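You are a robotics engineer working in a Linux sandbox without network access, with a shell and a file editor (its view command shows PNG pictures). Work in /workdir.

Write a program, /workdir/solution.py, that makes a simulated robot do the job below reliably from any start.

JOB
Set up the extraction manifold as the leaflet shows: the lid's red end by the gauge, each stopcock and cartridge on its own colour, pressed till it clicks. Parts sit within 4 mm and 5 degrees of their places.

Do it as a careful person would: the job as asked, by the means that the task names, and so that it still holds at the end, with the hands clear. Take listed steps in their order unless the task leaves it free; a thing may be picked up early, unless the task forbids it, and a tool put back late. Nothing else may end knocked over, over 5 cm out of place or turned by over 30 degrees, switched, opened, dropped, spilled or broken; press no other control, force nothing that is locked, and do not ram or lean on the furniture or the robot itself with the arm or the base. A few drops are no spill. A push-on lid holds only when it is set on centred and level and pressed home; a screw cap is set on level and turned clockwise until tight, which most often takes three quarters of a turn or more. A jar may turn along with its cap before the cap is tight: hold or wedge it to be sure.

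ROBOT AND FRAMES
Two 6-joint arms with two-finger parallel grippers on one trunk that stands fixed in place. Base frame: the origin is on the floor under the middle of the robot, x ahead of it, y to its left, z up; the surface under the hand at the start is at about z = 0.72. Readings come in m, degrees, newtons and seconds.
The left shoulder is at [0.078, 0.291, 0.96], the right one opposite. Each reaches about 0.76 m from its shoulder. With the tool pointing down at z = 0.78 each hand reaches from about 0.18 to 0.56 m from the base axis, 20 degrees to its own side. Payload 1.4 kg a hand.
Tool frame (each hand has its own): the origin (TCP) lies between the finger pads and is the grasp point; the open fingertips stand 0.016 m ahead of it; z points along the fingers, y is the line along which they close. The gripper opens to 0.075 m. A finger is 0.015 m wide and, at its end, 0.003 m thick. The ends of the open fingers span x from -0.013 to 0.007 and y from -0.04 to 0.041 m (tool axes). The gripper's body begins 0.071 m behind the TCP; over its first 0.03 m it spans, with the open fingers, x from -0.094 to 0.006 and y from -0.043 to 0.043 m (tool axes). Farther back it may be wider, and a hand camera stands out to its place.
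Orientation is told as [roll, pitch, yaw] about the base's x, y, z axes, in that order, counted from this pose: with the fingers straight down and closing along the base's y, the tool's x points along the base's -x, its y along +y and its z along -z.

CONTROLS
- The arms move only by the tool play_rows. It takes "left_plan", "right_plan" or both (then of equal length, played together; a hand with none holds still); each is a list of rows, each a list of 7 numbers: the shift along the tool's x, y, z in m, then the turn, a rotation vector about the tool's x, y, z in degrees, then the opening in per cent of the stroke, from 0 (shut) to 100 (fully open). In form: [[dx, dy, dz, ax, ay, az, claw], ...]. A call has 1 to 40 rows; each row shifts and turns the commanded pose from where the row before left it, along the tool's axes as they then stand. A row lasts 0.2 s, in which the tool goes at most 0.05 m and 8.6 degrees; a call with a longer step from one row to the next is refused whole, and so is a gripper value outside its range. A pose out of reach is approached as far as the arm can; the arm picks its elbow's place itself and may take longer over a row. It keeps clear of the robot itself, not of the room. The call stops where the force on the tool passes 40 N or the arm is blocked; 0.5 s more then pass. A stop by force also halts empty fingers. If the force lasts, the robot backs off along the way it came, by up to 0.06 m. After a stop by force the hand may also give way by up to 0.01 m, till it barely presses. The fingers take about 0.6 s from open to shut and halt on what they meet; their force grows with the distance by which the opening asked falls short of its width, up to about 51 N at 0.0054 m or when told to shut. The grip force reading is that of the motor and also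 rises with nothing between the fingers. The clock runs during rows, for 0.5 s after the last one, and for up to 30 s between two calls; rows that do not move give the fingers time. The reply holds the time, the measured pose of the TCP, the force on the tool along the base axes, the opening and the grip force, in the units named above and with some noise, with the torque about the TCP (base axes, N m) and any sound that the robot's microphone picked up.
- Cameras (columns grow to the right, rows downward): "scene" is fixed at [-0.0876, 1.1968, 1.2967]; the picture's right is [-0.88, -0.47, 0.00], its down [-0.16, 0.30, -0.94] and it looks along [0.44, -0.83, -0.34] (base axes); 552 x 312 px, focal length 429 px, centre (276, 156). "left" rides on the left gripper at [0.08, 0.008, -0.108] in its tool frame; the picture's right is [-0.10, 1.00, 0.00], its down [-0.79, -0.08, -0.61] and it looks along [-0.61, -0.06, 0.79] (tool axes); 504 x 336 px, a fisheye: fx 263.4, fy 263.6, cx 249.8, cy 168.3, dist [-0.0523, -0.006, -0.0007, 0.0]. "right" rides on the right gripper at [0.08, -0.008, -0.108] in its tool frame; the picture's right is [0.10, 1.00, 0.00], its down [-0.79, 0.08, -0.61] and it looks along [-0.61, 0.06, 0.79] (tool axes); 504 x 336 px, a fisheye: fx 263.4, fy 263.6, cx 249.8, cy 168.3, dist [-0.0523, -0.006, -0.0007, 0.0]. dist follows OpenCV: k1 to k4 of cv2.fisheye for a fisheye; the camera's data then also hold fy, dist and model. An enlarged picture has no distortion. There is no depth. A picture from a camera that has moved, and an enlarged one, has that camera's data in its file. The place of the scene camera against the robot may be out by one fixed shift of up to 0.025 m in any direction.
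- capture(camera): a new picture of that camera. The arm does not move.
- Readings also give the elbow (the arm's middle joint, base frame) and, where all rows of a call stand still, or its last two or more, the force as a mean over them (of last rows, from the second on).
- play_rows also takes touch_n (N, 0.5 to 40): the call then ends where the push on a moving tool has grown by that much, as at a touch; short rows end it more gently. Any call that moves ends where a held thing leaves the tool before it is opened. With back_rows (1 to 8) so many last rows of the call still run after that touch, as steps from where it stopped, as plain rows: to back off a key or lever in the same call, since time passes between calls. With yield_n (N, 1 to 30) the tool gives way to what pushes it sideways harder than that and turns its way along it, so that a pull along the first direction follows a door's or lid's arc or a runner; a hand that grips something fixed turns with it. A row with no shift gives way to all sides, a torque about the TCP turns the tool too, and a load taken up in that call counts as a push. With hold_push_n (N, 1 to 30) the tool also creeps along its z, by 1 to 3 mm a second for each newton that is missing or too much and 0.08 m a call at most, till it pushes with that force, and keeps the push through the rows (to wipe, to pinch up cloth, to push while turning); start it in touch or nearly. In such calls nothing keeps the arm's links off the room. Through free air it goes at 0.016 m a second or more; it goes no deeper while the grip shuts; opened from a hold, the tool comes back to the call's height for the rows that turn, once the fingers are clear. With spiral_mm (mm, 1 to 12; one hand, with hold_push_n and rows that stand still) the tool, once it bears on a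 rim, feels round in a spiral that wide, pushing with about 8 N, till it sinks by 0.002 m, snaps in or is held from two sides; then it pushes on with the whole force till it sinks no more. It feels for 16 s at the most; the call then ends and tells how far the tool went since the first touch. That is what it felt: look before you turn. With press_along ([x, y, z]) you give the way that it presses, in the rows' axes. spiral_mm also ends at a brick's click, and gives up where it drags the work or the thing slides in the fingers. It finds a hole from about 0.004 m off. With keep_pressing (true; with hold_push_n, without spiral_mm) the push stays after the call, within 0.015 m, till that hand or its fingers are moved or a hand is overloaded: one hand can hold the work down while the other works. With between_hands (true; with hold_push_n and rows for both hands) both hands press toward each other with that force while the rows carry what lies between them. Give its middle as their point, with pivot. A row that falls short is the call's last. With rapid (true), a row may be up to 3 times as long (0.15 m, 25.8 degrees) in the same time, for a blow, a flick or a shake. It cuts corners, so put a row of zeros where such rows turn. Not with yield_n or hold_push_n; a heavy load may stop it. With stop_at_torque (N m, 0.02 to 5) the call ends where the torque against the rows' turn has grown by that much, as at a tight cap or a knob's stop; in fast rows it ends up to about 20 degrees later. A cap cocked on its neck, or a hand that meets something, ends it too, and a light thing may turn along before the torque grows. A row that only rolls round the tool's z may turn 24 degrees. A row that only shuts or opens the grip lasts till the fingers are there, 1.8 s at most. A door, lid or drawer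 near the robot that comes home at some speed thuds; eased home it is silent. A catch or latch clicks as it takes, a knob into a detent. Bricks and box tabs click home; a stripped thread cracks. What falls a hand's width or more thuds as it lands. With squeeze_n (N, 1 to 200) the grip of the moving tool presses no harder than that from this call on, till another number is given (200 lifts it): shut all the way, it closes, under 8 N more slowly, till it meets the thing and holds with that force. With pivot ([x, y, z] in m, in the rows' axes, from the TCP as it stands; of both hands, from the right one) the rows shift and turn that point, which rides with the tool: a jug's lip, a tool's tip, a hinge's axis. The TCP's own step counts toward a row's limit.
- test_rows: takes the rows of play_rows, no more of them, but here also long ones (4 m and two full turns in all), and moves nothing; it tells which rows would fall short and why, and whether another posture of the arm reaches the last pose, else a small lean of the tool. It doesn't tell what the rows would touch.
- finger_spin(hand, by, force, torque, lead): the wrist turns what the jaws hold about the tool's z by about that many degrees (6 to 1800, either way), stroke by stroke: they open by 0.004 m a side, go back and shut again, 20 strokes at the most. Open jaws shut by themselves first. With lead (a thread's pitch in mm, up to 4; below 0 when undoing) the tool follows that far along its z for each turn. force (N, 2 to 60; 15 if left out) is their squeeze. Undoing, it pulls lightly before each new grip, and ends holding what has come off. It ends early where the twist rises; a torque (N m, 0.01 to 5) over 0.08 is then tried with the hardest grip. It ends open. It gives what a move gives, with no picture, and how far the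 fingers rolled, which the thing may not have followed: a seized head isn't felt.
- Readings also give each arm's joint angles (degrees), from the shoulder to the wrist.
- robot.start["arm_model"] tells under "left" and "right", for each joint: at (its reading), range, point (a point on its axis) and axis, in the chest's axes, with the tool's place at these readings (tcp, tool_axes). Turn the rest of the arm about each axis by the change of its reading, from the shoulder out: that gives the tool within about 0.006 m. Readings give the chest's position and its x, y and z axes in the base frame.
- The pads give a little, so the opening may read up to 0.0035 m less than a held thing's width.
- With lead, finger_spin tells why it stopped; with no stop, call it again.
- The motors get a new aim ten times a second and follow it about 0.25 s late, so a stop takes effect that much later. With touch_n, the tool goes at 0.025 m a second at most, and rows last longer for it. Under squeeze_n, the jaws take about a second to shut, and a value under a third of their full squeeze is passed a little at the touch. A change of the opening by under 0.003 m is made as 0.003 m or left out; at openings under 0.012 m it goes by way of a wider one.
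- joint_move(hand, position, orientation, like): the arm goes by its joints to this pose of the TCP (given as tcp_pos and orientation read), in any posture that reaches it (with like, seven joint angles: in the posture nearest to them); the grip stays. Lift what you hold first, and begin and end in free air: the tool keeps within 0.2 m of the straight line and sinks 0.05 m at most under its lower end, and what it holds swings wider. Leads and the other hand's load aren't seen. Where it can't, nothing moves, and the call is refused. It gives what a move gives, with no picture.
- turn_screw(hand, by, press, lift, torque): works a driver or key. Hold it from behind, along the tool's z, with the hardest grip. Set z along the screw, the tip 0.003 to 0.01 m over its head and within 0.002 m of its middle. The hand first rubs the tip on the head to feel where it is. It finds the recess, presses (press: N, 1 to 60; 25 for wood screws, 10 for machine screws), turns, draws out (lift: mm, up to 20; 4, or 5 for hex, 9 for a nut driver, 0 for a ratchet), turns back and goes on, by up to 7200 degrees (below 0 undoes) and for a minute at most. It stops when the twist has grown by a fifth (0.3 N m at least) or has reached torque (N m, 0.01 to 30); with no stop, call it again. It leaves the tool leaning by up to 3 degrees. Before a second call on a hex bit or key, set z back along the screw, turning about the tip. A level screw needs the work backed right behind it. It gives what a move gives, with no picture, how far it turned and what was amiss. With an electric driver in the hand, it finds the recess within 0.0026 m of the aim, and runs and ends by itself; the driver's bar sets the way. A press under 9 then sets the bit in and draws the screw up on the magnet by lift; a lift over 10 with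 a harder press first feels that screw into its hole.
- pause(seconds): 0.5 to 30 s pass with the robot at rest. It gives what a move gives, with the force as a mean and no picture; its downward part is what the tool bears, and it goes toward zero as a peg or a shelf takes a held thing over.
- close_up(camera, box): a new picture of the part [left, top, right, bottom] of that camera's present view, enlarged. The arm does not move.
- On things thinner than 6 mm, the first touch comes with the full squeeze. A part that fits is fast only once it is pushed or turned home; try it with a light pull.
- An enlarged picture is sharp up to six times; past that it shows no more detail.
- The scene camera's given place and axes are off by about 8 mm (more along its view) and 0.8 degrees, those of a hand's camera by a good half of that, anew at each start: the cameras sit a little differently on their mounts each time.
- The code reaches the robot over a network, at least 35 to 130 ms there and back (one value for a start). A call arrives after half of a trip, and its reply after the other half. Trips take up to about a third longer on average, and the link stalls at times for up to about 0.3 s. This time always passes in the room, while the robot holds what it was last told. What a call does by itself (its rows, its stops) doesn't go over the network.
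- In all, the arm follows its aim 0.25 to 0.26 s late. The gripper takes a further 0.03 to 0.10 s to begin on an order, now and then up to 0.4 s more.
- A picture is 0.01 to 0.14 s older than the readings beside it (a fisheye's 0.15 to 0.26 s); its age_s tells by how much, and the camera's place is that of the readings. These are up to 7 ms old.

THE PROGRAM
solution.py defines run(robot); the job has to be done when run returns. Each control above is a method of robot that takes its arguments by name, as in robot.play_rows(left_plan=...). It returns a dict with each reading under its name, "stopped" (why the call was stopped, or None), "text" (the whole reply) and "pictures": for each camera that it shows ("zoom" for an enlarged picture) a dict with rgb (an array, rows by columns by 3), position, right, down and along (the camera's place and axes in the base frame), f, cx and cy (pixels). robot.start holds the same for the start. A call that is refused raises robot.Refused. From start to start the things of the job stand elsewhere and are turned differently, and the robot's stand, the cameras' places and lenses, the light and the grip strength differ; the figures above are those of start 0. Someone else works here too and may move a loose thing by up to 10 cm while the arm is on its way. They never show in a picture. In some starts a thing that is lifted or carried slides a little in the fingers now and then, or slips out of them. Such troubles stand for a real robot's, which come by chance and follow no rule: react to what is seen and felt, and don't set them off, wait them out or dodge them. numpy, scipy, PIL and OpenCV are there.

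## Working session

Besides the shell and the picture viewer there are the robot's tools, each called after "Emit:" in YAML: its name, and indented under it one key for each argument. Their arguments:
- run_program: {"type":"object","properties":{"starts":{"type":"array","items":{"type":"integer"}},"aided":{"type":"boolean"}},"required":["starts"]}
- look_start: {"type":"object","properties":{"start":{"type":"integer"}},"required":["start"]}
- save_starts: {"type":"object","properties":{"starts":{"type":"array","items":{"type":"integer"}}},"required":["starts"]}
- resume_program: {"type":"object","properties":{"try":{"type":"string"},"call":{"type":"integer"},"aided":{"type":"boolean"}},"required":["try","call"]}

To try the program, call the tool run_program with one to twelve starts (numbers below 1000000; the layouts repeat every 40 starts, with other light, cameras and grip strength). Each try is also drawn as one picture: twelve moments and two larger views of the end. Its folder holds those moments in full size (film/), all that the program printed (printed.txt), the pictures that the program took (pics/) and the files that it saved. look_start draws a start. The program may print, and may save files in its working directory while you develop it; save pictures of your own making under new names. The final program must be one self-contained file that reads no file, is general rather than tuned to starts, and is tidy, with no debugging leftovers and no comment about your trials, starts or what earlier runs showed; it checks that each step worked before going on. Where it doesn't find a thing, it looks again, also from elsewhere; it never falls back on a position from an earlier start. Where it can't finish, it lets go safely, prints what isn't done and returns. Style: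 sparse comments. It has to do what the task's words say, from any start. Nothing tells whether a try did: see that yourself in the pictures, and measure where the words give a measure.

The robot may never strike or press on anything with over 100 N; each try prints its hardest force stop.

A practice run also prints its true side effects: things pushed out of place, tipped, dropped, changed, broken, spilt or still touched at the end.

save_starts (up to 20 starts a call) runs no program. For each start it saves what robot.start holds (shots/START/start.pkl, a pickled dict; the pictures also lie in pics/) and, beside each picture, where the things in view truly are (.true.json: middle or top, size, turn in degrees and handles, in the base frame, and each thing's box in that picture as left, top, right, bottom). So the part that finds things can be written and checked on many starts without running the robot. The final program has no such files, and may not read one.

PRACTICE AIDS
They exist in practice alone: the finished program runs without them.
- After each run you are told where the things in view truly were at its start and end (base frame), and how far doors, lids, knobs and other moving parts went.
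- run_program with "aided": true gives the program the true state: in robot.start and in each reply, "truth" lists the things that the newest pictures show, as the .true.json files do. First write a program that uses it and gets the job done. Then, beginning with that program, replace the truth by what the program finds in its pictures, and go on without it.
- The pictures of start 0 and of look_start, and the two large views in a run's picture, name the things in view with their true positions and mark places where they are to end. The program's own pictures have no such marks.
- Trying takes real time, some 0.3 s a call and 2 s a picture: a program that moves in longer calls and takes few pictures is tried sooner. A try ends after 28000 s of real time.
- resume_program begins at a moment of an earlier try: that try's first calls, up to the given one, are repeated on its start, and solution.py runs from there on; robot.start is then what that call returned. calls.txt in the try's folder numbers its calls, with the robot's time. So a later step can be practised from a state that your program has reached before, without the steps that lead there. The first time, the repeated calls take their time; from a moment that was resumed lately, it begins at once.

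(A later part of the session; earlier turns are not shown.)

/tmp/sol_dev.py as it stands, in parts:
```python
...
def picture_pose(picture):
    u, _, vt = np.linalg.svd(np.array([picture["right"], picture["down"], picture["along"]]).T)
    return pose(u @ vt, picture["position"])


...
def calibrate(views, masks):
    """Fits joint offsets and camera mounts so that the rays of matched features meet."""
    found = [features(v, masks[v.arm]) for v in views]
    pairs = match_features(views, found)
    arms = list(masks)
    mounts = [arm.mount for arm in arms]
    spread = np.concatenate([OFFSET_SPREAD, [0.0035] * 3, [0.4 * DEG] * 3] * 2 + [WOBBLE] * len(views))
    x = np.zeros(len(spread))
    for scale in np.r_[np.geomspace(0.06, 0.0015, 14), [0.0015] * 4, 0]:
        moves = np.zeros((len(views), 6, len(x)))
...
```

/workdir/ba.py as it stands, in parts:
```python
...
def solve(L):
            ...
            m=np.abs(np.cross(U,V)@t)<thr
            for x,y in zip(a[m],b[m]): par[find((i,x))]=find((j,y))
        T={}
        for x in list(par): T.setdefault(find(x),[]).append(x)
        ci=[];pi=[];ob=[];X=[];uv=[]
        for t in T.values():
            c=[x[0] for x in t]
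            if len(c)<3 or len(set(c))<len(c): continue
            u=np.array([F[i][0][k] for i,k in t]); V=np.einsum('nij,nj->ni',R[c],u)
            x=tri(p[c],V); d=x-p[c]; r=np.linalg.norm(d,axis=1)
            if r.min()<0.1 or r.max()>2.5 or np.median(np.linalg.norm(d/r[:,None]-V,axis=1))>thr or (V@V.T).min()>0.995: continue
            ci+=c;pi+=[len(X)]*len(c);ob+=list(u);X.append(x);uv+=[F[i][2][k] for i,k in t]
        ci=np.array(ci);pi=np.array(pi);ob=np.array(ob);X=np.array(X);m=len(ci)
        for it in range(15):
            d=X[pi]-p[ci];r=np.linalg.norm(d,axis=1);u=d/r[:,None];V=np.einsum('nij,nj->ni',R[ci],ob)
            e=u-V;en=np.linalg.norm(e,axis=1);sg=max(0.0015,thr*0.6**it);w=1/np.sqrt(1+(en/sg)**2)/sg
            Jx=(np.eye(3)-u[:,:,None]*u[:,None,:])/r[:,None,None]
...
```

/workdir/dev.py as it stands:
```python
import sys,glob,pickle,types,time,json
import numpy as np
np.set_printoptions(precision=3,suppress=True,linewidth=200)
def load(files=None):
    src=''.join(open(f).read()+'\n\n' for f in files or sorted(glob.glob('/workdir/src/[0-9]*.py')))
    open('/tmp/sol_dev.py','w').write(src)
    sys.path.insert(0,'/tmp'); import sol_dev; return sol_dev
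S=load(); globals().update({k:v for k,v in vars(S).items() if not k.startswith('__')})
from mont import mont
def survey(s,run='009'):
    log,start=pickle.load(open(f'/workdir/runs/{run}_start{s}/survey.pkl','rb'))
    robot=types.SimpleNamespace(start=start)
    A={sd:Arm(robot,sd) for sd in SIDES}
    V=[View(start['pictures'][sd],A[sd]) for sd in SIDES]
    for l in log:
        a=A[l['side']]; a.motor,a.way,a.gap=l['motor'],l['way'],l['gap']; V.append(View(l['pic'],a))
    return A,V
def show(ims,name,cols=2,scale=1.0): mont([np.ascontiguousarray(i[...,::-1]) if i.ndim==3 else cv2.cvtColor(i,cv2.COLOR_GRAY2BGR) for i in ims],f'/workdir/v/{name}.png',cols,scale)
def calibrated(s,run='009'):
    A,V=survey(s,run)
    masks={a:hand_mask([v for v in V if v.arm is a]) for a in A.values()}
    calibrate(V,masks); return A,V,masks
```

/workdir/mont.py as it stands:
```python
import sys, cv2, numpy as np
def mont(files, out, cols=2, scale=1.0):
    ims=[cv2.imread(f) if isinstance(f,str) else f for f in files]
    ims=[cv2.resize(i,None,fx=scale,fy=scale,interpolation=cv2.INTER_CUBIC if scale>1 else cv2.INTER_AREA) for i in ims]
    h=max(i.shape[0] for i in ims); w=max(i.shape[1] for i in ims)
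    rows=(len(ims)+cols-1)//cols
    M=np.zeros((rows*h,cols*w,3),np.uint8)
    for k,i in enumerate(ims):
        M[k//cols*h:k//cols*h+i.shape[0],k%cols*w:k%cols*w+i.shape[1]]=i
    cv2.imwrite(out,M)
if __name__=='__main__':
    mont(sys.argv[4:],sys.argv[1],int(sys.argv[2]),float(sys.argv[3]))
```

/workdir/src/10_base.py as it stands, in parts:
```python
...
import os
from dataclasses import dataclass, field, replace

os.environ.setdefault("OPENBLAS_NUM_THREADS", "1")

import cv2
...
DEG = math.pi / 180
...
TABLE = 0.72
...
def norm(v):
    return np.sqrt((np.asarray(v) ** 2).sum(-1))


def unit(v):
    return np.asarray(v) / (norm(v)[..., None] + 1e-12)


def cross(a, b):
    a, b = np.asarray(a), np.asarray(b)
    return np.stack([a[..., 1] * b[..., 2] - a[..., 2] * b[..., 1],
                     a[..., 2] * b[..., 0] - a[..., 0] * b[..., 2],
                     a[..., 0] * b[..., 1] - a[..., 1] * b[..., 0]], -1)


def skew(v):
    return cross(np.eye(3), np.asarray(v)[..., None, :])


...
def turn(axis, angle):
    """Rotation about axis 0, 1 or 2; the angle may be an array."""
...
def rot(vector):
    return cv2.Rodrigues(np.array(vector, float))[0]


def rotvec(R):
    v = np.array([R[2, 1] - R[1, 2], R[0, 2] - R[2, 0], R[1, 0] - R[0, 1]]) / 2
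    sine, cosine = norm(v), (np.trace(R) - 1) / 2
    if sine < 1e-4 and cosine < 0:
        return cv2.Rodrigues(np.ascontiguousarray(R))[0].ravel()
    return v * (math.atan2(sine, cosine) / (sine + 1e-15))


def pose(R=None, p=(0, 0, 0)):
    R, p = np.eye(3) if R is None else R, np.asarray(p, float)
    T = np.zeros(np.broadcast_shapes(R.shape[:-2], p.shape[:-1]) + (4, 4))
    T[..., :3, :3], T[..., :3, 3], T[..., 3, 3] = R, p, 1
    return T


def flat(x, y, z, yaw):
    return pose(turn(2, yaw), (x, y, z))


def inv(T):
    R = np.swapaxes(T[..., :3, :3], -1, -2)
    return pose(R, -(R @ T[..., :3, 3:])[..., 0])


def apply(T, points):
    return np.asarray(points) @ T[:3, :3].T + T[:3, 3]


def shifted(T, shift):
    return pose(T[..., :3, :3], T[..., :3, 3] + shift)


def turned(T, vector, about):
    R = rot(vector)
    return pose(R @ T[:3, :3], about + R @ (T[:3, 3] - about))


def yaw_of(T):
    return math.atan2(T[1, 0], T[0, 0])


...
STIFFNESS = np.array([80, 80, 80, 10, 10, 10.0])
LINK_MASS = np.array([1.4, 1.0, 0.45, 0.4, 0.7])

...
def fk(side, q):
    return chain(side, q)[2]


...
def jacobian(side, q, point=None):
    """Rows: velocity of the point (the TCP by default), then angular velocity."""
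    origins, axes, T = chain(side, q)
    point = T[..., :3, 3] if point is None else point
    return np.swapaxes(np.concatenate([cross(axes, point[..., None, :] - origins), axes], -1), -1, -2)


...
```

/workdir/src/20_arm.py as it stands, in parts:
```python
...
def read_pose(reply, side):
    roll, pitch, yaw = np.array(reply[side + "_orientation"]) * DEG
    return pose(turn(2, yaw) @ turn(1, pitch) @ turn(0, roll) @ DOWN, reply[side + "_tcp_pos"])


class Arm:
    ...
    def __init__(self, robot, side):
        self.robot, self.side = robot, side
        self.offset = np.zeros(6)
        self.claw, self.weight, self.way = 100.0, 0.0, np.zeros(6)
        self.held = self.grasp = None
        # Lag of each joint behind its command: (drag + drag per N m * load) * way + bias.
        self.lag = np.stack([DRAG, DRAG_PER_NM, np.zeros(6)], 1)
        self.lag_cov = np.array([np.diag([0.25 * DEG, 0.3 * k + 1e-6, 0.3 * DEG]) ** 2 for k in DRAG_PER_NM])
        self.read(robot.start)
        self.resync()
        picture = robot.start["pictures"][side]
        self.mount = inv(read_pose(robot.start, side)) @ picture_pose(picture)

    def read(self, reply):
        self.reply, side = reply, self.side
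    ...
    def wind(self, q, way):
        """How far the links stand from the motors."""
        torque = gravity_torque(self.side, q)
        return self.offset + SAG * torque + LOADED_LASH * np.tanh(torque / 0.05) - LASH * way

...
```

```bash
cd /workdir && cat > src/30_view.py <<'E'
# ---------------------------------------------------------------- the cameras

OFFSET_SPREAD = np.array([1.2, 0.5, 0.7, 1.8, 1.6, 2.2]) * DEG
MOUNT_SPREAD = np.array([0.003] * 3 + [0.45 * DEG] * 3)
WOBBLE = np.array([0.1, 0.06, 0.06, 0.08, 0.08, 0.12]) * DEG
OPEN_TIPS = np.array([[0.0028, -0.04, 0.015], [0.0038, 0.04, 0.015]])


def picture_pose(picture):
    u, _, vt = np.linalg.svd(np.array([picture["right"], picture["down"], picture["along"]]).T)
    return pose(u @ vt, picture["position"])


def sample(image, pixels, how=cv2.INTER_LINEAR):
    """The image at these pixels; zero outside."""
    shape = pixels.shape[:-1]
    count = math.prod(shape)
    grid = np.full((count // 1024 + 1, 1024, 2), -9, np.float32)
    grid.reshape(-1, 2)[:count] = np.clip(pixels.reshape(-1, 2), -9, 2000)
    return cv2.remap(image, grid, None, how).reshape((-1,) + image.shape[2:])[:count].reshape(shape + image.shape[2:])


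class Lens:
    def __init__(self, picture):
        self.f = np.array([picture["f"], picture.get("fy", picture["f"])])
        self.centre = np.array([picture["cx"], picture["cy"]]) - 0.5
        self.dist = picture["dist"] if picture.get("model") == "fisheye" else None
        self.size = np.array(picture["rgb"].shape[1::-1])

    def _stretch(self, angle):
        a = angle * angle
        return 1 + a * (self.dist[0] + a * (self.dist[1] + a * (self.dist[2] + a * self.dist[3])))

    def project(self, X):
        if self.dist is None:
            return self.centre + self.f * X[..., :2] / np.maximum(X[..., 2:], 1e-6)
        r = np.hypot(X[..., 0], X[..., 1]) + 1e-12
        angle = np.minimum(np.arctan2(r, X[..., 2]), 1.6)
        return self.centre + self.f * X[..., :2] * (angle * self._stretch(angle) / r)[..., None]

    def rays(self, pixels):
        xy = (np.asarray(pixels) - self.centre) / self.f
        if self.dist is None:
            return unit(np.concatenate([xy, np.ones_like(xy[..., :1])], -1))
        angle = r = np.minimum(norm(xy)[..., None], 1.3) + 1e-12
        for _ in range(8):
            angle = r / self._stretch(angle)
        return unit(np.concatenate([xy * np.sin(angle) / r, np.cos(angle)], -1))

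    def slope(self, X):
        """How the pixels move with the points."""
        here = self.project(X)
        return np.stack([(self.project(X + 1e-6 * axis) - here) / 1e-6 for axis in np.eye(3)], -1)


def hand_mask(lens, mount, gap):
    """Where a hand's camera sees past its gripper."""
    mask = np.ones(lens.size[::-1], np.uint8)
    if lens.dist is not None:
        mask[:] = 0
        cv2.circle(mask, lens.centre.round().astype(int), int(0.94 * lens.f[0]), 1, -1)
    blocks = [[(x, s * (gap / 2 + y), z) for x, z, thick in FINGER for y in (-0.0004, thick + 0.0015)] for s in (1, -1)]
    blocks.append([(x, y, z) for x in (-0.094, 0.008) for y in (-0.066, 0.066) for z in (-0.052, -0.08)])
    for corners in map(np.array, blocks):
        t = np.linspace(0, 0.5, 4)[:, None, None, None]
        points = (corners * t + corners[:, None] * (1 - t)).reshape(-1, 3)
        pixels = np.clip(lens.project(apply(inv(mount), points)), -5000, 5000)
        cv2.fillConvexPoly(mask, cv2.convexHull(pixels.round().astype(np.int32)), 0)
    return cv2.erode(mask, np.ones((5, 5)), borderValue=0)


class View:
    """A hand camera's picture with the place it was taken from."""

    def __init__(self, picture, arm):
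        self.rgb, self.lens, self.arm = picture["rgb"], Lens(picture), arm
        self.motor, self.way, self.gap = arm.motor, arm.way, arm.gap
        self.place()

    def place(self, nudge=0.0):
        self.q = self.motor + self.arm.wind(self.motor, self.way) + nudge
        self.tool = fk(self.arm.side, self.q)
        self.pose = self.tool @ self.arm.mount
        self.eye = self.pose[:3, 3]

    @cached_property
    def mask(self):
        return hand_mask(self.lens, self.arm.mount, self.gap)

    @cached_property
    def balanced(self):
        """The picture with the bench at about 1 in each channel."""
        rgb = self.rgb.astype(np.float32) / self.arm.cast
        thin = rgb[::4, ::4][self.mask[::4, ::4] > 0]
        plain = thin[np.ptp(thin, axis=1) < 0.12 * thin.max(1)].mean(1)
        return rgb / np.float32(np.clip(np.median(np.r_[plain, 160]), 120, 200))

    def local(self, points):
        return (np.asarray(points) - self.eye) @ self.pose[:3, :3]

    def project(self, points):
        return self.lens.project(self.local(points))

    def rays(self, pixels):
        return self.lens.rays(pixels) @ self.pose[:3, :3].T

    def sees(self, pixels):
        return sample(self.mask, pixels, cv2.INTER_NEAREST) > 0


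def fingertips(views):
    """The pixels of the open fingertips, which stay dark whatever passes behind them."""
    bright = np.sort([v.rgb.max(2) for v in views], 0)[-3].astype(np.float32)
    tips = []
    for u, v in views[0].lens.project(apply(inv(views[0].arm.mount), OPEN_TIPS)).round().astype(int):
        patch = cv2.resize(bright[v - 30:v + 30, u - 30:u + 30], None, fx=4, fy=4, interpolation=cv2.INTER_CUBIC)
        dark = patch < np.percentile(patch, [3, 60]).mean()
        _, labels, stats, _ = cv2.connectedComponentsWithStats(dark.astype(np.uint8))
        top = np.argwhere(labels == 1 + stats[1:, 4].argmax())[:480, ::-1]
        tips.append((top.mean(0) + 0.5) / 4 - 30.5 + (u, v))
    return np.array(tips)


def features(view):
    mask = cv2.erode(hand_mask(view.lens, view.arm.mount, view.gap), np.ones((9, 9)))
    sift = cv2.SIFT_create(900, 3, 0.02, 10, 1.3, cv2.CV_32F, True)
    keys, marks = sift.detectAndCompute(cv2.cvtColor(view.rgb, cv2.COLOR_RGB2GRAY), mask)
    if marks is None:
        return np.zeros((0, 3)), np.zeros((0, 128), np.float32)
    return view.lens.rays([k.pt for k in keys]), np.sqrt(marks / (marks.sum(1, keepdims=True) + 1e-6))


def match_features(views):
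    """Likely matches: two views, the rays in their cameras, and the features' numbers in the first."""
    found, pairs = [features(v) for v in views], []
    for i, j in combinations(range(len(views)), 2):
        (rays_i, marks_i), (rays_j, marks_j) = found[i], found[j]
        base = views[j].eye - views[i].eye
        if min(len(rays_i), len(rays_j)) < 10 or norm(base) < 0.02:
            continue
        alike = marks_i @ marks_j.T
        a, b = np.arange(len(alike)), alike.argmax(1)
        best, mutual = alike[a, b], alike.argmax(0)[b] == a
        alike[a, b] = 0
        distinct = 1 - best < 0.68 * (1 - alike.max(1))
        U, V = rays_i @ views[i].pose[:3, :3].T, rays_j[b] @ views[j].pose[:3, :3].T
        meet = (abs(cross(U, V) @ unit(base)) < 0.2) & ((U - V) @ unit(base) > -0.05)
        a = a[mutual & distinct & meet]
        if len(a) >= 8:
            pairs.append((i, j, rays_i[a], rays_j[b[a]], a))
    return pairs


def calibrate(arms, views):
    """Fits joint offsets and camera mounts so that the rays of matched features meet."""
    pairs = match_features(views)
    mounts = [arm.mount for arm in arms]
    tips = [fingertips([v for v in views if v.arm is arm]) for arm in arms]
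    spread = np.concatenate([OFFSET_SPREAD, MOUNT_SPREAD] * 2 + [WOBBLE] * len(views))
    x = np.zeros(len(spread))
    for scale in np.r_[np.geomspace(0.06, 0.0015, 14), [0.0015] * 5]:
        H, g = np.diag(spread ** -2.0), x / spread ** 2
        for k, arm in enumerate(arms):
            own = slice(12 * k + 6, 12 * k + 12)
            arm.offset = x[12 * k:12 * k + 6].copy()
            arm.mount = mounts[k] @ pose(rot(x[own][3:]), x[own][:3])
            X = apply(inv(arm.mount), OPEN_TIPS)
            slope = arm.lens.slope(X)
            J = np.concatenate([-slope, slope @ skew(X)], -1).reshape(4, 6) / 0.4
            H[own, own] += J.T @ J
            g[own] += J.T @ (arm.lens.project(X) - tips[k]).ravel() / 0.4
        moves = np.zeros((len(views), 6, len(x)))
        for i, v in enumerate(views):
            own, k = slice(24 + 6 * i, 30 + 6 * i), 12 * arms.index(v.arm)
            v.place(x[own])
            moves[i, :, own] = moves[i, :, k:k + 6] = jacobian(v.arm.side, v.q, v.eye)
            moves[i, :3, k + 6:k + 9] = moves[i, 3:, k + 9:k + 12] = v.pose[:3, :3]
        for i, j, U, V, _ in pairs:
            U, V = U @ views[i].pose[:3, :3].T, V @ views[j].pose[:3, :3].T
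            t, n = views[j].eye - views[i].eye, cross(U, V)
            across = 2 * t - U * (U @ t)[:, None] - V * (V @ t)[:, None]
            size = np.sqrt(across @ t + 1e-6)[:, None]
            miss = (n @ t)[:, None] / size
            by_t = n - miss * across / size
            J = np.hstack([-by_t, cross(U, cross(V, t)), by_t, cross(V, cross(t, U))]) / size
            weight = (scale ** 2 / (scale ** 2 + miss ** 2)) ** 2 / (4 * scale * 0.0015)
            M = np.vstack([moves[i], moves[j]])
            H += M.T @ (J.T @ (J * weight)) @ M
            g += M.T @ (J.T @ (miss * weight))[:, 0]
        x -= np.linalg.solve(H, g)
    return landmarks(views, pairs)


def landmarks(views, pairs):
    """The points on which at least three views agree."""
    guesses = {}
    for i, j, U, V, numbers in pairs:
        U, V = U @ views[i].pose[:3, :3].T, V @ views[j].pose[:3, :3].T
        t, c = views[j].eye - views[i].eye, np.minimum((U * V).sum(1), 0.9999)
        along_u, along_v = (U @ t - c * (V @ t)) / (1 - c * c), (c * (U @ t) - V @ t) / (1 - c * c)
        P = U * along_u[:, None]
        good = (c < 0.985) & (along_u > 0.1) & (along_v > 0.1) & (norm(P - t - V * along_v[:, None]) < 0.002)
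        for number, point in zip(numbers[good], P[good] + views[i].eye):
            guesses.setdefault((i, number), []).append(point)
    points = [np.median(g, 0) for g in guesses.values() if len(g) > 1 and np.ptp(g, axis=0).max() < 0.008]
    return np.array(points).reshape(-1, 3)


def bench_cast(views):
    """The camera's colour cast, from the grey bench."""
    bench = np.stack(np.meshgrid(np.arange(0.3, 0.7, 0.01), np.arange(-0.4, 0.5, 0.01), TABLE), -1).reshape(-1, 3)
    seen = np.concatenate([sample(v.rgb, pixels[v.sees(pixels)]) for v in views for pixels in [v.project(bench)]]) + 1.0
    return np.median(seen / seen.mean(1, keepdims=True), 0).astype(np.float32)
E
cat > src/35_shapes.py <<'E'
# ------------------------------------------------------------------- shapes

COLOURS = ["red", "orange", "yellow", "green", "blue", "purple"]
WHITE, GREY, DARK, AMBER, GLASS, BRASS, OWN = range(6, 13)
UNKNOWN = -1

# Each paint's hue and its width, least and most saturation, least and most brightness.
PAINTS = np.array([
    (1.5, 9, 0.3, 9, 0.3, 9), (21.5, 9, 0.33, 9, 0.45, 9), (47, 11, 0.3, 9, 0.4, 9),
    (135, 18, 0.29, 9, 0.2, 9), (224, 18, 0.25, 9, 0.2, 9), (270.5, 18, 0.2, 9, 0.2, 9),
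    (0, 999, -9, 0.2, 0.55, 9), (0, 999, -9, 0.16, 0.25, 1.3), (0, 999, -9, 9, -9, 0.62),
    (0, 999, -9, 9, -9, 0.7), (145, 45, 0.05, 0.32, 0.3, 1.5), (55, 25, 0.25, 9, 0.3, 9),
    (0, 999, -9, 9, -9, 9)], np.float32)


def hsv_of(rgb):
    return cv2.cvtColor(np.asarray(rgb, np.float32).reshape(-1, 1, 3), cv2.COLOR_RGB2HSV).reshape(rgb.shape)


def likeness(paint, hsv):
    """From 0 to 1: how well these colours suit the paint."""
    hue, width, least, most, dimmest, brightest = np.moveaxis(PAINTS[paint], -1, 0)
    h, s, v = np.moveaxis(hsv, -1, 0)
    margin = np.minimum((width - abs((h - hue + 180) % 360 - 180)) / (0.6 * width), (most - s) / 0.08)
    margin = np.minimum(margin, (s - least) / (0.4 * abs(least)))
    return np.clip(0.5 + np.minimum(margin, np.minimum(v - dimmest, brightest - v) / 0.16), 0, 1)


@dataclass
class Solids:
    """Boxes (size: half lengths) and round solids (size: lower radius, upper radius, half height)."""
    pose: np.ndarray
    size: np.ndarray
    round: np.ndarray
    paint: np.ndarray
    mark: np.ndarray

    @staticmethod
    def join(groups):
        return Solids(*(np.concatenate(column) for column in zip(*(astuple(g) for g in groups))))

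    def __getitem__(self, which):
        return Solids(*(column[which] for column in astuple(self)))

    def __len__(self):
        return len(self.size)

    def bounds(self):
        wide = np.where(self.round, self.size[:, :2].max(1), norm(self.size[:, :2]))
        return self.pose[:, :3, 3], np.hypot(wide, self.size[:, 2])

    def points(self, k, U):
        """Points on solids k, from coordinates that run from -1 to 1."""
        size = self.size[k]
        radius = (size[:, 0] + size[:, 1] + (size[:, 1] - size[:, 0]) * U[:, 2]) / 2
        size[:, :2] = np.where(self.round[k, None], radius[:, None], size[:, :2])
        return np.einsum("nij,nj->ni", self.pose[k, :3, :3], U * size) + self.pose[k, :3, 3]

    def cast(self, eye, rays):
        """For each ray the depth of its first hit, the solid (-1 for none) and the face."""
        centres, radii = self.bounds()
        n, k = np.nonzero(norm(centres - eye) ** 2 - np.maximum(rays @ (centres - eye).T, 0) ** 2 < radii ** 2)
        o = np.einsum("kij,ki->kj", self.pose[:, :3, :3], eye - centres)[k]
        d = np.einsum("nij,ni->nj", self.pose[k, :3, :3], rays[n]) + 1e-12
        size, rounded = self.size[k], self.round[k]
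        half = np.where(rounded[:, None], size + (1, 1, 0), size)
        enter, leave = (-np.sign(d) * half - o) / d, ((np.sign(d) * half - o) / d).min(1)
        face, t = enter.argmax(1), enter.max(1)
        taper = (size[:, 1] - size[:, 0]) / (2 * size[:, 2])
        r, dr = size[:, :2].mean(1) + taper * o[:, 2], taper * d[:, 2]
        a = (d[:, :2] ** 2).sum(1) - dr * dr
        b, c = (o[:, :2] * d[:, :2]).sum(1) - r * dr, (o[:, :2] ** 2).sum(1) - r * r
        side = rounded & ((a * t + 2 * b) * t + c > 0)
        wall = (-b - np.sqrt(np.maximum(b * b - a * c, 0))) / (a + 1e-15)
        hit = ~side | ((b * b > a * c) & (wall >= t))
        t, face = np.where(side, wall, t), np.where(side, 0, face)
        order = np.flatnonzero(hit & (t < leave) & (t > 0))
        order = order[np.argsort(-t[order])]
        depth, solid, faces = np.full(len(rays), np.inf), np.full(len(rays), -1), np.zeros(len(rays), int)
        depth[n[order]], solid[n[order]], faces[n[order]] = t[order], k[order], face[order]
        return depth, solid, faces


def astuple(solids):
    return solids.pose, solids.size, solids.round, solids.paint, solids.mark


def solid(paint, place, size, rounded, mark=False):
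    return Solids(place[None], np.array([size]) / 1000, np.array([rounded]), np.array([paint]), np.array([mark]))


def box(paint, length, width, low, high, x=0, y=0):
    """Like all the solids' measures, these are in millimetres."""
    return solid(paint, pose(None, np.array([x, y, (low + high) / 2]) / 1000), (length / 2, width / 2, (high - low) / 2), False)


def tube(paint, radius, low, high, top_radius=None, x=0, y=0, mark=False):
    place = pose(None, np.array([x, y, (low + high) / 2]) / 1000)
    return solid(paint, place, (radius, top_radius or radius, (high - low) / 2), True, mark)


def disc(paint, radius, height, x=0, layer=1):
    """A hole or a printed spot."""
    return tube(paint, radius, height - 0.02, height + 0.02 * layer, x=x, mark=True)


def stub(paint, radius, length, axis, centre):
    """A round solid that lies along x (0) or y (1)."""
    return solid(paint, pose(turn(1 - axis, math.pi / 2), np.array(centre) / 1000), (radius, radius, length / 2), True)


class Shape:
    """Solids, with points along their edges half a millimetre apart."""

    def __init__(self, *groups):
        self.solids = solids = Solids.join(groups)
        curves = []
        for k, size in enumerate(solids.size):
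            if not solids.round[k]:
                for axis, a, b in product(range(3), (-1, 1), (-1, 1)):
                    curves.append((k, 2 * size[axis], lambda t, n=axis, a=a, b=b: np.roll([1.9 * t - 0.95, a + 0 * t, b + 0 * t], n, 0)))
                continue
            for end in (1,) if solids.mark[k] else (-1, 1):
                ring = 2 * math.pi * size[(end + 1) // 2]
                curves.append((k, ring, lambda t, z=end: [np.cos(2 * math.pi * t), np.sin(2 * math.pi * t), z + 0 * t]))
            for side in () if solids.mark[k] else (-1, 1):
                curves.append((k, 2 * size[2], lambda t, s=side: [0 * t, 2 * s + 0 * t, 1.8 * t - 0.9]))
        parts = []
        for k, length, curve in curves:
            count = int(length / 0.0005) + 1
            t = (np.arange(count) + 0.5) / count
            parts.append((np.full(count, k), np.transpose(curve(t)), np.transpose(curve(t + 1 / count))))
        self.k, self.here, self.next = (np.concatenate(column) for column in zip(*parts))
        self.lot = (np.arange(len(self.k)) * 0.618034) % 1

    def edges(self, eye):
        """Edge points and their successors, with the flanks of round solids as seen from the eye."""
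        solids = self.solids
        e = np.einsum("kij,ki->kj", solids.pose[:, :3, :3], eye - solids.pose[:, :3, 3])
        taper = (solids.size[:, 1] - solids.size[:, 0]) / (2 * solids.size[:, 2])
        spread = np.arccos(np.clip((solids.size[:, :2].mean(1) + taper * e[:, 2]) / (norm(e[:, :2]) + 1e-9), -1, 1))
        flank = abs(self.here[:, 1]) > 1.5
        angle = np.arctan2(e[:, 1], e[:, 0])[self.k[flank]] + self.here[flank, 1] / 2 * spread[self.k[flank]]
        here, onward = self.here.copy(), self.next.copy()
        here[flank, :2] = onward[flank, :2] = np.stack([np.cos(angle), np.sin(angle)], 1)
        return here, onward
E
cat > src/36_models.py <<'E'
def row(pitch):
    return (np.arange(6) - 2.5) * pitch


def rack(length, width, height, hole):
    return Shape(box(GREY, length, width, 0, height), *(disc(DARK, hole, height, x) for x in row(40)))


E
cat > models0.py <<'E'
from dev import *
D0=dict(
stopcock=dict(r0=1.3,zc=2,rt=2.2,zs=9,r=6.5,h=41,rm=3.7,hr=3.75,hy=9.5,hz=19,hw=3.4,ht=2,h0=12,h1=25),
cartridge=dict(r0=1.3,zc=2,rt=2.2,zs=9,rc=4,zb=13,r=7.75,b0=36,b1=63,rb=7.9,f0=71,h=73,rf=10.5,rm=6),
vial=dict(r=8,h=92,b0=65,b1=75,rb=8.15,rm=7),
lid=dict(ll=230,lw=86,p0=6,p1=14,l=244,w=100,bl=220,bw=30,h=32,pitch=36,rd=10,rw=3.5,rh=2.5),
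carrier=dict(l=228,w=84,p1=3,dl=220,dw=32,d1=20,t0=62,h=67,post=5,pitch=36,rh=9,rl=8.5),
tank=dict(l=244,w=100,z0=3,h=118,il=232,iw=88,floor=10,fx=105,fy=35,fr=7,gx=95,gz=80,gr=20,gt=16,nz=60,nr=4,nl=20),
srack=dict(l=240,w=44,h=18,rh=2.75),crack=dict(l=240,w=40,h=30,rh=8.5),vrack=dict(l=240,w=40,h=30,rh=8.7))
def groups(kind,d):
    d=types.SimpleNamespace(**d)
    if kind=='stopcock': return [tube(OWN,d.r0,0,d.zc,d.rt),tube(OWN,d.rt,d.zc,d.zs),tube(OWN,d.r,d.zs,d.h),disc(OWN,d.rm,d.h),stub(WHITE,d.hr,d.hy-4,1,(0,-(d.hy+4)/2,d.hz)),box(WHITE,d.hw,d.ht,d.h0,d.h1,0,-d.hy-d.ht/2)]
    if kind=='cartridge': return [tube(WHITE,d.r0,0,d.zc,d.rt),tube(WHITE,d.rt,d.zc,d.zs),tube(WHITE,d.rc,d.zs,d.zb,d.r),tube(WHITE,d.r,d.zb,d.f0),tube(OWN,d.rb,d.b0,d.b1),tube(WHITE,d.rf,d.f0,d.h),disc(UNKNOWN,d.rm,d.h)]
    if kind=='vial': return [tube(AMBER,d.r,0,d.h),tube(WHITE,d.rb,d.b0,d.b1)]
    if kind=='lid': return [box(WHITE,d.ll,d.lw,0,d.p0),box(WHITE,d.l,d.w,d.p0,d.p1),box(WHITE,d.bl,d.bw,d.p1,d.h)]+[g for c,x in enumerate(row(d.pitch)) for g in(disc(c,d.rd,d.h,x),disc(WHITE,d.rw,d.h,x,2),disc(DARK,d.rh,d.h,x,3))]
    if kind=='carrier': return [box(WHITE,d.l,d.w,0,d.p1),box(WHITE,d.dl,d.dw,d.p1,d.d1),box(WHITE,d.dl,d.dw,d.t0,d.h)]+[box(WHITE,d.post,d.dw,d.d1,d.t0,s*(d.dl-d.post)/2) for s in(-1,1)]+[g for x in row(d.pitch) for g in(disc(UNKNOWN,d.rh,d.h,x),disc(UNKNOWN,d.rl,d.d1,x))]
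    if kind=='tank': return [box(GLASS,d.l,d.w,d.z0,d.h)]+[tube(DARK,d.fr,0,d.z0,x=a*d.fx,y=b*d.fy) for a in(-1,1) for b in(-1,1)]+[stub(DARK,d.gr,d.gt,1,(-d.gx,-d.w/2-d.gt/2,d.gz)),stub(BRASS,d.nr,d.nl,0,(-d.l/2-d.nl/2,0,d.nz))]
    return [box(GREY,d.l,d.w,0,d.h)]+[disc(DARK,d.rh,d.h,x) for x in row(40)]
E
cat > src/40_fit.py <<'E'
# ------------------------------------------------------- fitting shapes to pictures

@dataclass(eq=False)
class Thing:
    kind: str
    pose: np.ndarray
    colour: int = UNKNOWN

    @property
    def shape(self):
        return SHAPES[self.kind]

    @property
    def solids(self):
        own = self.shape.solids
        return replace(own, pose=self.pose @ own.pose, paint=np.where(own.paint == OWN, self.colour, own.paint))

    @property
    def axis(self):
        return self.pose[:3, 2]

    def at(self, z=0.0, x=0.0, y=0.0):
        return apply(self.pose, [x, y, z])

    @property
    def centre(self):
        return self.at(HEIGHT[self.kind] / 2)


class Outline:
    """The edges of a thing that a view should show, and the steps in colour found across them."""

    def __init__(self, thing, view, others, reach):
        shape, own = thing.shape, thing.solids
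        here, onward = shape.edges(apply(inv(thing.pose), view.eye))
        P = own.points(shape.k, here)
        pixels = view.project(P)
        along = view.project(own.points(shape.k, onward)) - pixels
        keep = np.flatnonzero((shape.lot < norm(along) / 5) & view.sees(pixels))
        P, pixels, k = P[keep], pixels[keep], shape.k[keep]
        normal = unit(along[keep] @ [[0, 1], [-1, 0]])

        scene = Solids.join([own] + [t.solids for t in others if t.kind != "tank"])
        depth, hit, face = (a.reshape(2, -1) for a in scene.cast(view.eye, view.rays(np.r_[pixels - normal, pixels + normal])))
        flip = (hit[1] == k) & (hit[0] != k)
        normal[flip] *= -1
        depth, hit, face = (np.where(flip, a[::-1], a) for a in (depth, hit, face))
        distance = norm(P - view.eye)
        shown = (hit[0] == k) & ((hit[1] != k) | (face[0] != face[1])) & (depth[1] > distance - 0.003 - 3 * distance / view.lens.f[0])
        paint = np.where(hit >= 0, scene.paint[hit], UNKNOWN)
        shown &= (paint[0] != paint[1]) | (face[0] != face[1]) | own.mark[k] | (depth[1] > distance + 0.004)

        self.view, self.k, self.here = view, k[shown], here[keep][shown]
        self.points = apply(inv(thing.pose), P[shown])
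        self.pixels, self.normal, self.paint = pixels[shown], normal[shown], paint[:, shown]
        self.scale = view.lens.f[0] / norm(thing.centre - view.eye)
        if len(self.k):
            self._find_steps(int(np.clip(reach * self.scale, 3, 45)) + 3)

    def _find_steps(self, span):
        self.ticks = np.arange(-span, span + 1.0)
        line = self.pixels[:, None] + self.ticks[:, None] * self.normal[:, None]
        aside = self.normal[:, None] @ [[0, 1], [-1, 0]]
        rgb = sum(sample(self.view.balanced, line + s * aside) for s in (-1, 0, 1)) / 3
        slope = norm(rgb[:, 2:] - rgb[:, :-2])
        before, peak, after = slope[:, :-2], slope[:, 1:-1], slope[:, 2:]
        hsv, seen = hsv_of(rgb), self.view.sees(line)
        inner, outer = self.paint[:, :, None]
        suits = likeness(inner, hsv[:, :-4]) * likeness(outer, hsv[:, 4:])
        distinct = (inner != outer) & (inner != WHITE) & (inner != GREY) & (inner != UNKNOWN)
        suits *= 1 - 0.9 * distinct * likeness(inner, hsv[:, 4:])
        tops = (peak > before) & (peak >= after) & seen[:, :-4] & seen[:, 4:]
        self.strength = tops * (0.03 + suits) * peak ** 2 / (peak ** 2 + 0.1 ** 2)
        self.places = self.ticks[2:-2] + np.clip((after - before) / (4 * peak - 2 * (after + before) + 1e-9), -0.5, 0.5)

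    def misses(self, place, shift, blur):
        """Per edge point: pixels to the likeliest step, its weight, and the point in the base frame."""
        P = apply(place, self.points)
        now = ((self.view.project(P) + shift - self.pixels) * self.normal).sum(1)
        miss = self.places - now[:, None]
        score = self.strength / (1 + (miss / blur) ** 2) ** 2
        best = np.arange(len(P)), score.argmax(1)
        return miss[best], score[best], P


def spread_matrix(shift, spin, frame=np.eye(3)):
    """The information in a guess of a pose that is good to these shifts and turns along the frame's axes."""
    B = np.kron(np.eye(2), frame)
    return B @ np.diag(np.r_[np.ones(3) * shift, np.ones(3) * spin] ** -2.0) @ B.T


@dataclass
class Fit:
    thing: Thing
    quality: float
    count: int
    cov: np.ndarray


def fit(thing, views, others, prior, reach, slack=0.001):
    """Moves a copy of the thing till its edges lie on those in the views. The last view is taken as exact."""
    guess, thing = thing, replace(thing)
    shifts = np.zeros((len(views), 2))
    give = [(slack * v.lens.f[0] if v is not views[-1] or len(views) > 3 else 1e-4) ** -2 for v in views]
    for near in (reach, reach / 2.5, reach / 6):
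        outlines = [Outline(thing, v, others, 1.5 * near) for v in views]
        for blur in near * np.array([1, 0.8, 0.6, 0.45]):
            off = np.r_[thing.centre - guess.centre, rotvec(thing.pose[:3, :3] @ guess.pose[:3, :3].T)]
            H, g, extras, scores = prior.copy(), -prior @ off, [], [np.zeros(0)]
            for i, o in enumerate(outlines):
                if not len(o.k):
                    continue
                width = max(blur * o.scale, 1.2)
                miss, score, P = o.misses(thing.pose, shifts[i], width)
                scores.append(o.misses(thing.pose, shifts[i], 2 + 0.00015 * o.scale)[1])
                move = np.einsum("ni,nij->nj", o.normal, o.view.lens.slope(o.view.local(P))) @ o.view.pose[:3, :3].T
                J = np.hstack([move, cross(P - thing.centre, move), o.normal])
                weight = score / (0.7 * width)
                A, b = J.T @ (J * weight[:, None]), J.T @ (miss * weight)
                own = np.linalg.inv(A[6:, 6:] + give[i] * np.eye(2))
                b[6:] -= give[i] * shifts[i]
                H += A[:6, :6] - A[:6, 6:] @ own @ A[6:, :6]
                g += b[:6] - A[:6, 6:] @ own @ b[6:]
                extras.append((i, own @ b[6:], own @ A[6:, :6]))
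            step = np.linalg.solve(H, g)
            for i, free, bound in extras:
                shifts[i] += free - bound @ step
            thing.pose = shifted(turned(thing.pose, step[3:], thing.centre), step[:3])
    scores = np.concatenate(scores)
    return Fit(thing, scores.sum() / (len(scores) + 5), len(scores), np.linalg.inv(H))
E
python - <<'E'
import re
p='/workdir/src/10_base.py'; s=open(p).read()
s=s.replace("from dataclasses import dataclass, field, replace\n","from dataclasses import dataclass, field, replace\nfrom functools import cached_property\nfrom itertools import combinations, product\n")
s=s.replace("LINK_MASS =","# A finger's outline in the tool's x and z, with its thickness there.\nFINGER = [(0.0055, 0.016, 0.002), (-0.009, 0.016, 0.002), (0.006, -0.012, 0.0065), (-0.032, -0.012, 0.0065),\n          (0.006, -0.052, 0.022), (-0.064, -0.052, 0.022)]\nLINK_MASS =")
open(p,'w').write(s)
p='/workdir/src/20_arm.py'; s=open(p).read()
s=s.replace("""        self.mount = inv(read_pose(robot.start, side)) @ picture_pose(picture)
""","""        self.mount = inv(read_pose(robot.start, side)) @ picture_pose(picture)
        self.lens, self.cast = Lens(picture), np.ones(3, np.float32)
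""")
open(p,'w').write(s)
p='/workdir/dev.py'; s=open(p).read()
s=s[:s.index('def calibrated')]+'''def calibrated(s,run='009',extra=None):
    A,V=survey(s,run)
    Z=[]
    if extra:
        for l in pickle.load(open(f'/workdir/runs/{extra}_start{s}/log.pkl','rb')):
            a=A[l['side']]; a.read(l['r']); a.way=np.sign(l['qc']-a.motor)*0.7
            Z+=[View(z,a) for z in l['zooms']]; 
            V.append(View(l['pic'],a)); V[-1].zooms=Z[len(Z)-len(l['zooms']):]
    pts=calibrate(list(A.values()),V)
    for v in V:
        for z in getattr(v,'zooms',[]): z.place(v.q-v.motor-v.arm.wind(v.motor,v.way))
    for a in A.values(): a.cast=bench_cast([v for v in V if v.arm is a])
    return (A,V,pts,Z) if extra else (A,V,pts)
def draw(view,things,others=(),scale=1,crop=None,reach=.002):
    im=cv2.resize(view.rgb,None,fx=scale,fy=scale,interpolation=cv2.INTER_CUBIC); allp=[]
    m=cv2.resize(view.mask,None,fx=scale,fy=scale,interpolation=cv2.INTER_NEAREST); cv2.drawContours(im,cv2.findContours(m,1,1)[0],-1,(0,120,255),1)
    for t in things:
        o=Outline(t,view,[x for x in list(others)+list(things) if x is not t],reach)
        if not len(o.k): continue
        miss,sc,P=o.misses(t.pose,0,2+.00015*o.scale); allp.append(o.pixels)
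        for p,s in zip(o.pixels,sc):
            cv2.circle(im,np.round(((p+.5)*scale-.5)*8).astype(int),6,(0,255,255) if s>.3 else (255,0,255),-1,cv2.LINE_AA,3)
    if crop:
        if not allp: return None
        p=np.concatenate(allp)*scale; c=(p.min(0)+p.max(0))/2
        im=cv2.getRectSubPix(im,(crop,crop),tuple(np.round(c)))
    return im
'''
open(p,'w').write(s)
E
cat > fitdims.py <<'E'
from models0 import *
S.SHAPES={};S.HEIGHT={}
def setup(kind,d): S.SHAPES[kind]=Shape(*groups(kind,d)); S.HEIGHT[kind]=d['h']/1000
def fitdims(kind,d,inst,fixed=(),rounds=(3,2,1.5,1,.7,.5,.4,.3),others=()):
    """inst: list of (thing, views, prior)"""
    d=dict(d); keys=[k for k in d if k not in fixed]; nd=len(keys)
    for r in rounds:
        setup(kind,d); H=np.eye(nd)/3**2; g=np.zeros(nd)
        alt=[Solids.join(groups(kind,{**d,k:d[k]+.01})) for k in keys]
        for n,(t,views,prior) in enumerate(inst):
            f=fit(t,views,[x[0] for x in inst if x[0] is not t]+list(others),prior,r/1000*2,slack=.002); t.pose=f.thing.pose
            nv=len(views); A=np.zeros((nd+6+2*nv,)*2); b=np.zeros(len(A)); A[nd:nd+6,nd:nd+6]=prior
            for i,v in enumerate(views):
                sl=slice(nd+6+2*i,nd+8+2*i); A[sl,sl]+=np.eye(2)/(.002*v.lens.f[0])**2
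                o=Outline(t,v,[x[0] for x in inst if x[0] is not t]+list(others),.004)
                if len(o.k)<5: continue
                w=max(r/1000*o.scale,1.2); sh=np.zeros(2)
                for ww in (max(w,.002*v.lens.f[0]*1.5),w,w):
                    miss,sc,P=o.misses(t.pose,sh,ww); sh+=np.linalg.solve(o.normal.T@(o.normal*sc[:,None])+np.eye(2),o.normal.T@(miss*sc))
                miss,sc,P=o.misses(t.pose,sh,w)
                move=np.einsum("ni,nij->nj",o.normal,v.lens.slope(v.local(P)))@v.pose[:3,:3].T
                J=np.zeros((len(P),len(A)))
                for j,a in enumerate(alt): J[:,j]=((apply(t.pose,a.points(o.k,o.here))-P)*move).sum(1)/.01
                J[:,nd:nd+6]=np.hstack([move,cross(P-t.centre,move)]); J[:,sl]=o.normal
                A+=J.T@(J*sc[:,None]); b+=J.T@(miss*sc); b[sl]-=sh/(.002*v.lens.f[0])**2
            K=A[:nd,nd:]@np.linalg.inv(A[nd:,nd:]); H+=A[:nd,:nd]-K@A[nd:,:nd]; g+=b[:nd]-K@b[nd:]
        st=np.linalg.solve(H,g)
        for k,x in zip(keys,st): d[k]+=np.clip(x,-r*1.5,r*1.5)
    setup(kind,d); sd=np.sqrt(np.diag(np.linalg.inv(H)))
    print(kind,' '.join(f'{k}={d[k]:.2f}({s:.2f})' for k,s in zip(keys,sd)))
    for t,_,_ in inst: print('   ',t.centre.round(4),t.at().round(4),t.axis.round(3),round(yaw_of(t.pose)/DEG,1))
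    return d
for k,d in D0.items(): setup(k,d)
FLAT=spread_matrix([.02,.02,.002],[.01,.01,.2])
E
cat > t18.py <<'E'
from fitdims import *
A,V,pts,Z=calibrated(0,extra='005'); pickle.dump(0,open('/tmp/x','wb'))
print(len(pts))
t=Thing('lid',flat(.638,-.128,.72,140*DEG)); vs=[z for z in Z[-3:]]+[Z[15],Z[13]]
t0=time.time(); f=fit(t,vs,[],FLAT,.005); print(time.time()-t0,f.quality,f.count,f.thing.centre); t=f.thing
d=fitdims('lid',D0['lid'],[(t,vs,FLAT)],fixed=('h',))
show([draw(v,[t],scale=1.6) for v in vs[:4]],'d',2)
E
python t18.py
```

```text
530
0.1490929126739502 0.3637543480538783 2226 [ 0.636 -0.127  0.733]
lid ll=230.00(3.00) lw=86.00(3.00) p0=8.81(0.14) p1=15.02(0.09) l=243.74(0.51) w=99.25(0.25) bl=216.43(0.49) bw=27.79(0.12) pitch=35.05(0.08) rd=11.23(0.05) rw=3.84(0.09) rh=2.24(0.20)
    [ 0.632 -0.125  0.727] [ 0.632 -0.125  0.711] [ 0.021 -0.005  1.   ] 140.1
```

View /workdir/v/d.png

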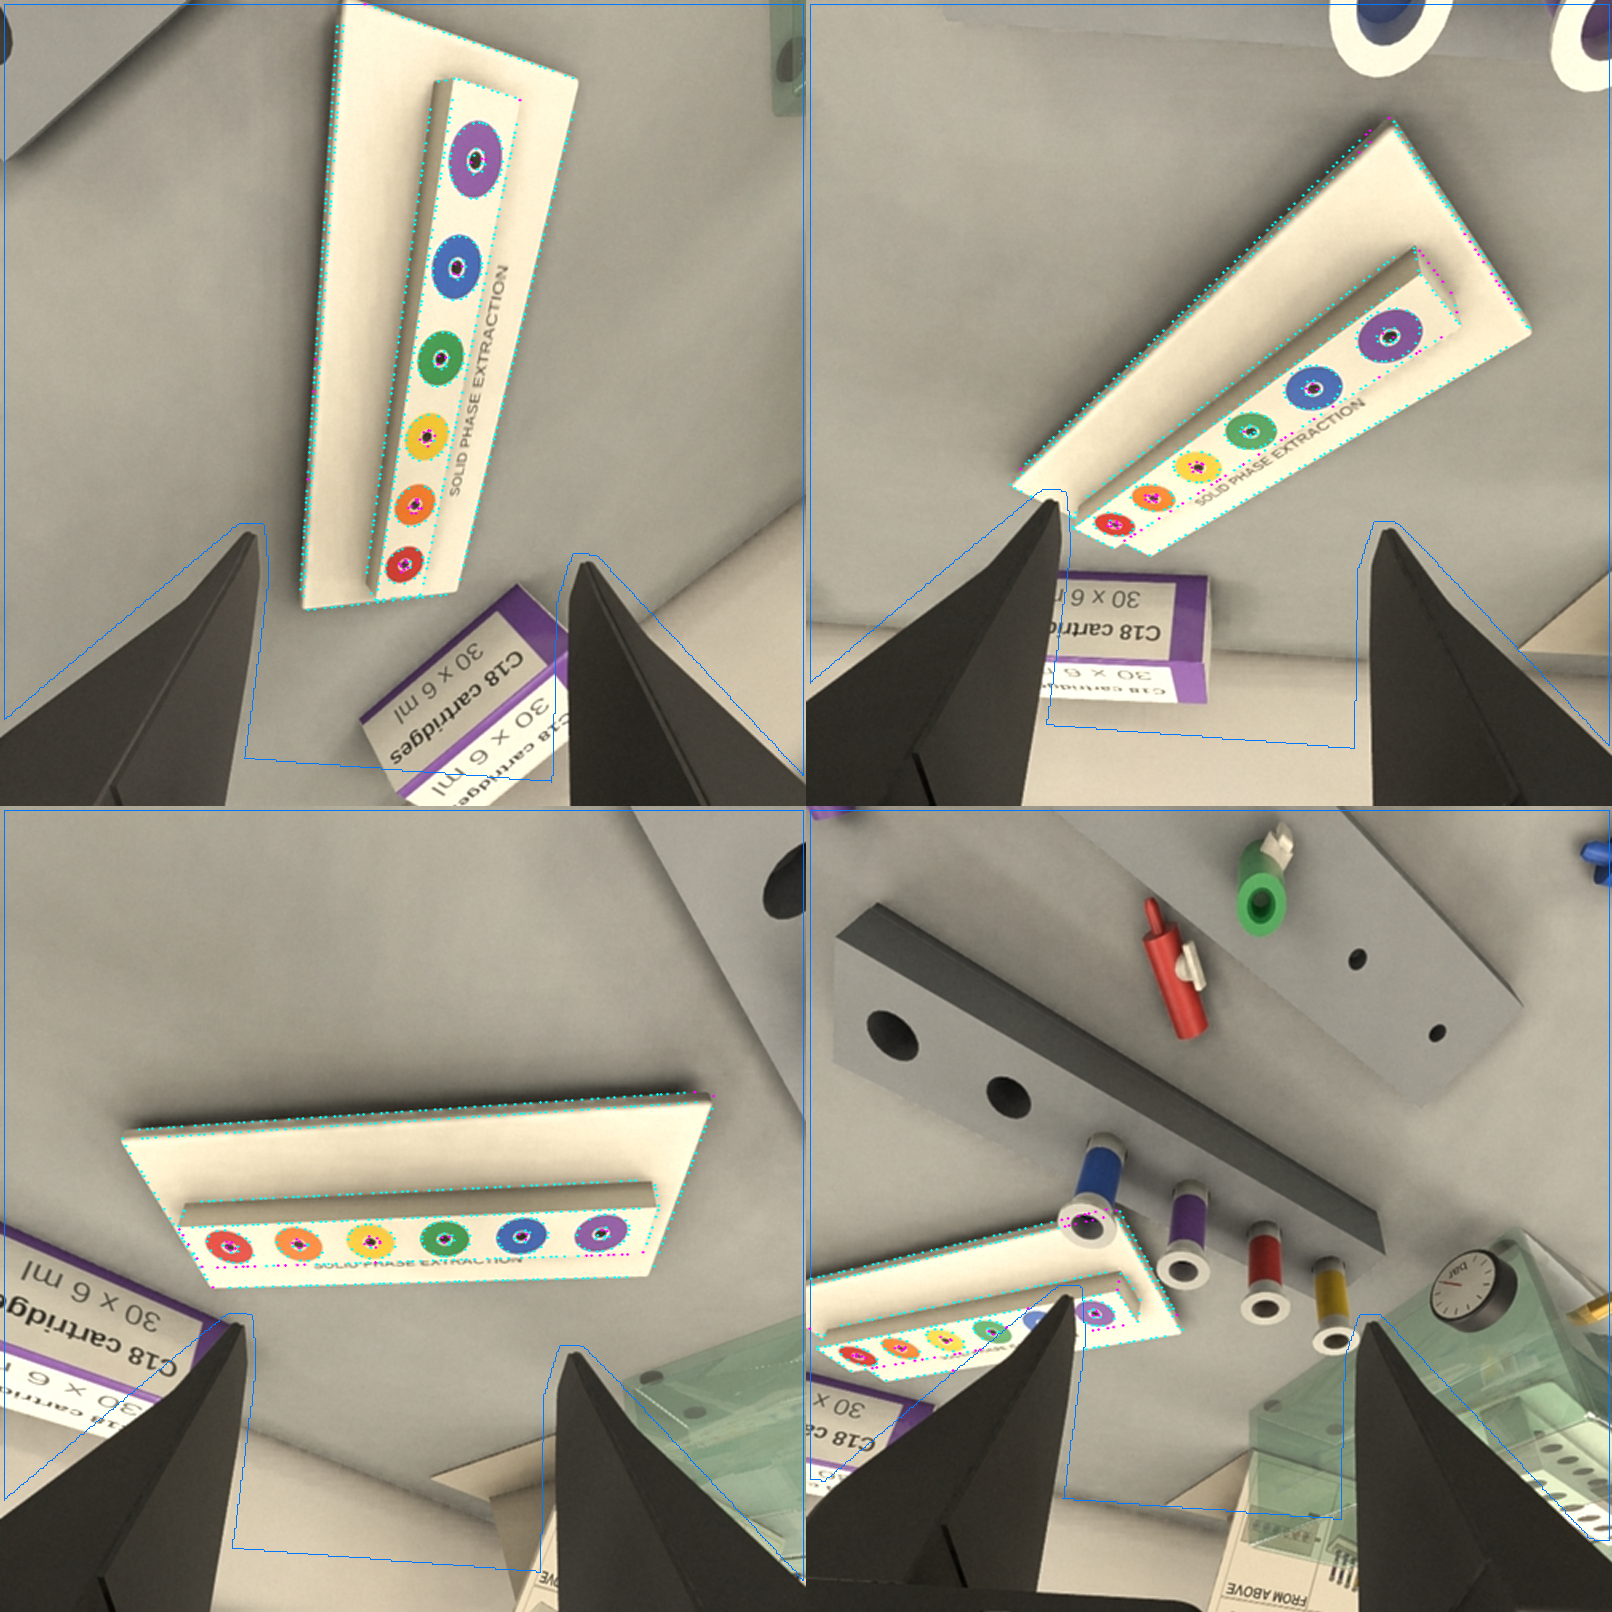

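```bash
cd /workdir && cat > t19.py <<'E'
from dev import *
A,V=survey(0); a=A['right']
print(fingertips([v for v in V if v.arm is a]))
L=pickle.load(open('runs/005_start0/log.pkl','rb'))
print(fingertips([View(l['pic'],a) for l in L]))
A,V,pts=calibrated(0); print([(a.offset/DEG,a.mount[:3,3]*1e3) for a in A.values()]); print(np.percentile(pts[(abs(pts[:,2]-.72)<.02)&(pts[:,0]<.6),2],[5,25,50]))
A,V,pts,Z=calibrated(0,extra='005'); print([(a.offset/DEG,a.mount[:3,3]*1e3) for a in A.values()]); print(np.percentile(pts[(abs(pts[:,2]-.72)<.02)&(pts[:,0]<.6),2],[5,25,50]))
for v in V[-14:]: print((v.q-v.motor-v.arm.wind(v.motor,v.way))/DEG)
E
python t19.py
```

```text
[[177.154 132.975]
 [323.803 145.636]]
[[177.157 132.703]
 [323.901 145.599]]
[(array([-0.337,  0.193,  0.073,  0.6  , -0.625,  2.01 ]), array([  79.97 ,    6.614, -108.501])), (array([ 0.423, -0.046, -0.084, -0.086,  0.401,  1.29 ]), array([  75.044,   -7.289, -103.879]))]
[0.721 0.726 0.729]
[(array([-0.442,  0.214,  0.238,  0.391, -0.597,  1.972]), array([  79.857,    6.669, -108.486])), (array([ 0.419,  0.137, -0.121, -0.212,  0.458,  1.296]), array([  75.022,   -7.401, -103.672]))]
[0.721 0.725 0.728]
[ 0.045  0.026  0.014 -0.002 -0.012 -0.03 ]
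[-0.049  0.009  0.011  0.012  0.021  0.006]
[-0.073 -0.011 -0.008 -0.016  0.051 -0.024]
[ 0.064 -0.007  0.002  0.008 -0.031 -0.007]
[ 0.053 -0.001  0.     0.003 -0.025  0.004]
[-0.041  0.016  0.013  0.008 -0.005  0.029]
[-0.038 -0.038 -0.016 -0.002  0.045 -0.029]
[ 0.047 -0.016 -0.019 -0.02  -0.041  0.047]
[ 0.012  0.012  0.016  0.023  0.005 -0.023]
[-0.046  0.038  0.042  0.038 -0.003  0.035]
[ 0.093 -0.006  0.004  0.012 -0.04   0.013]
[-0.05   0.037  0.031  0.041  0.031  0.007]
[-0.031  0.021  0.024  0.031 -0.006 -0.003]
[ 0.01   0.008 -0.    -0.011  0.011 -0.033]
```

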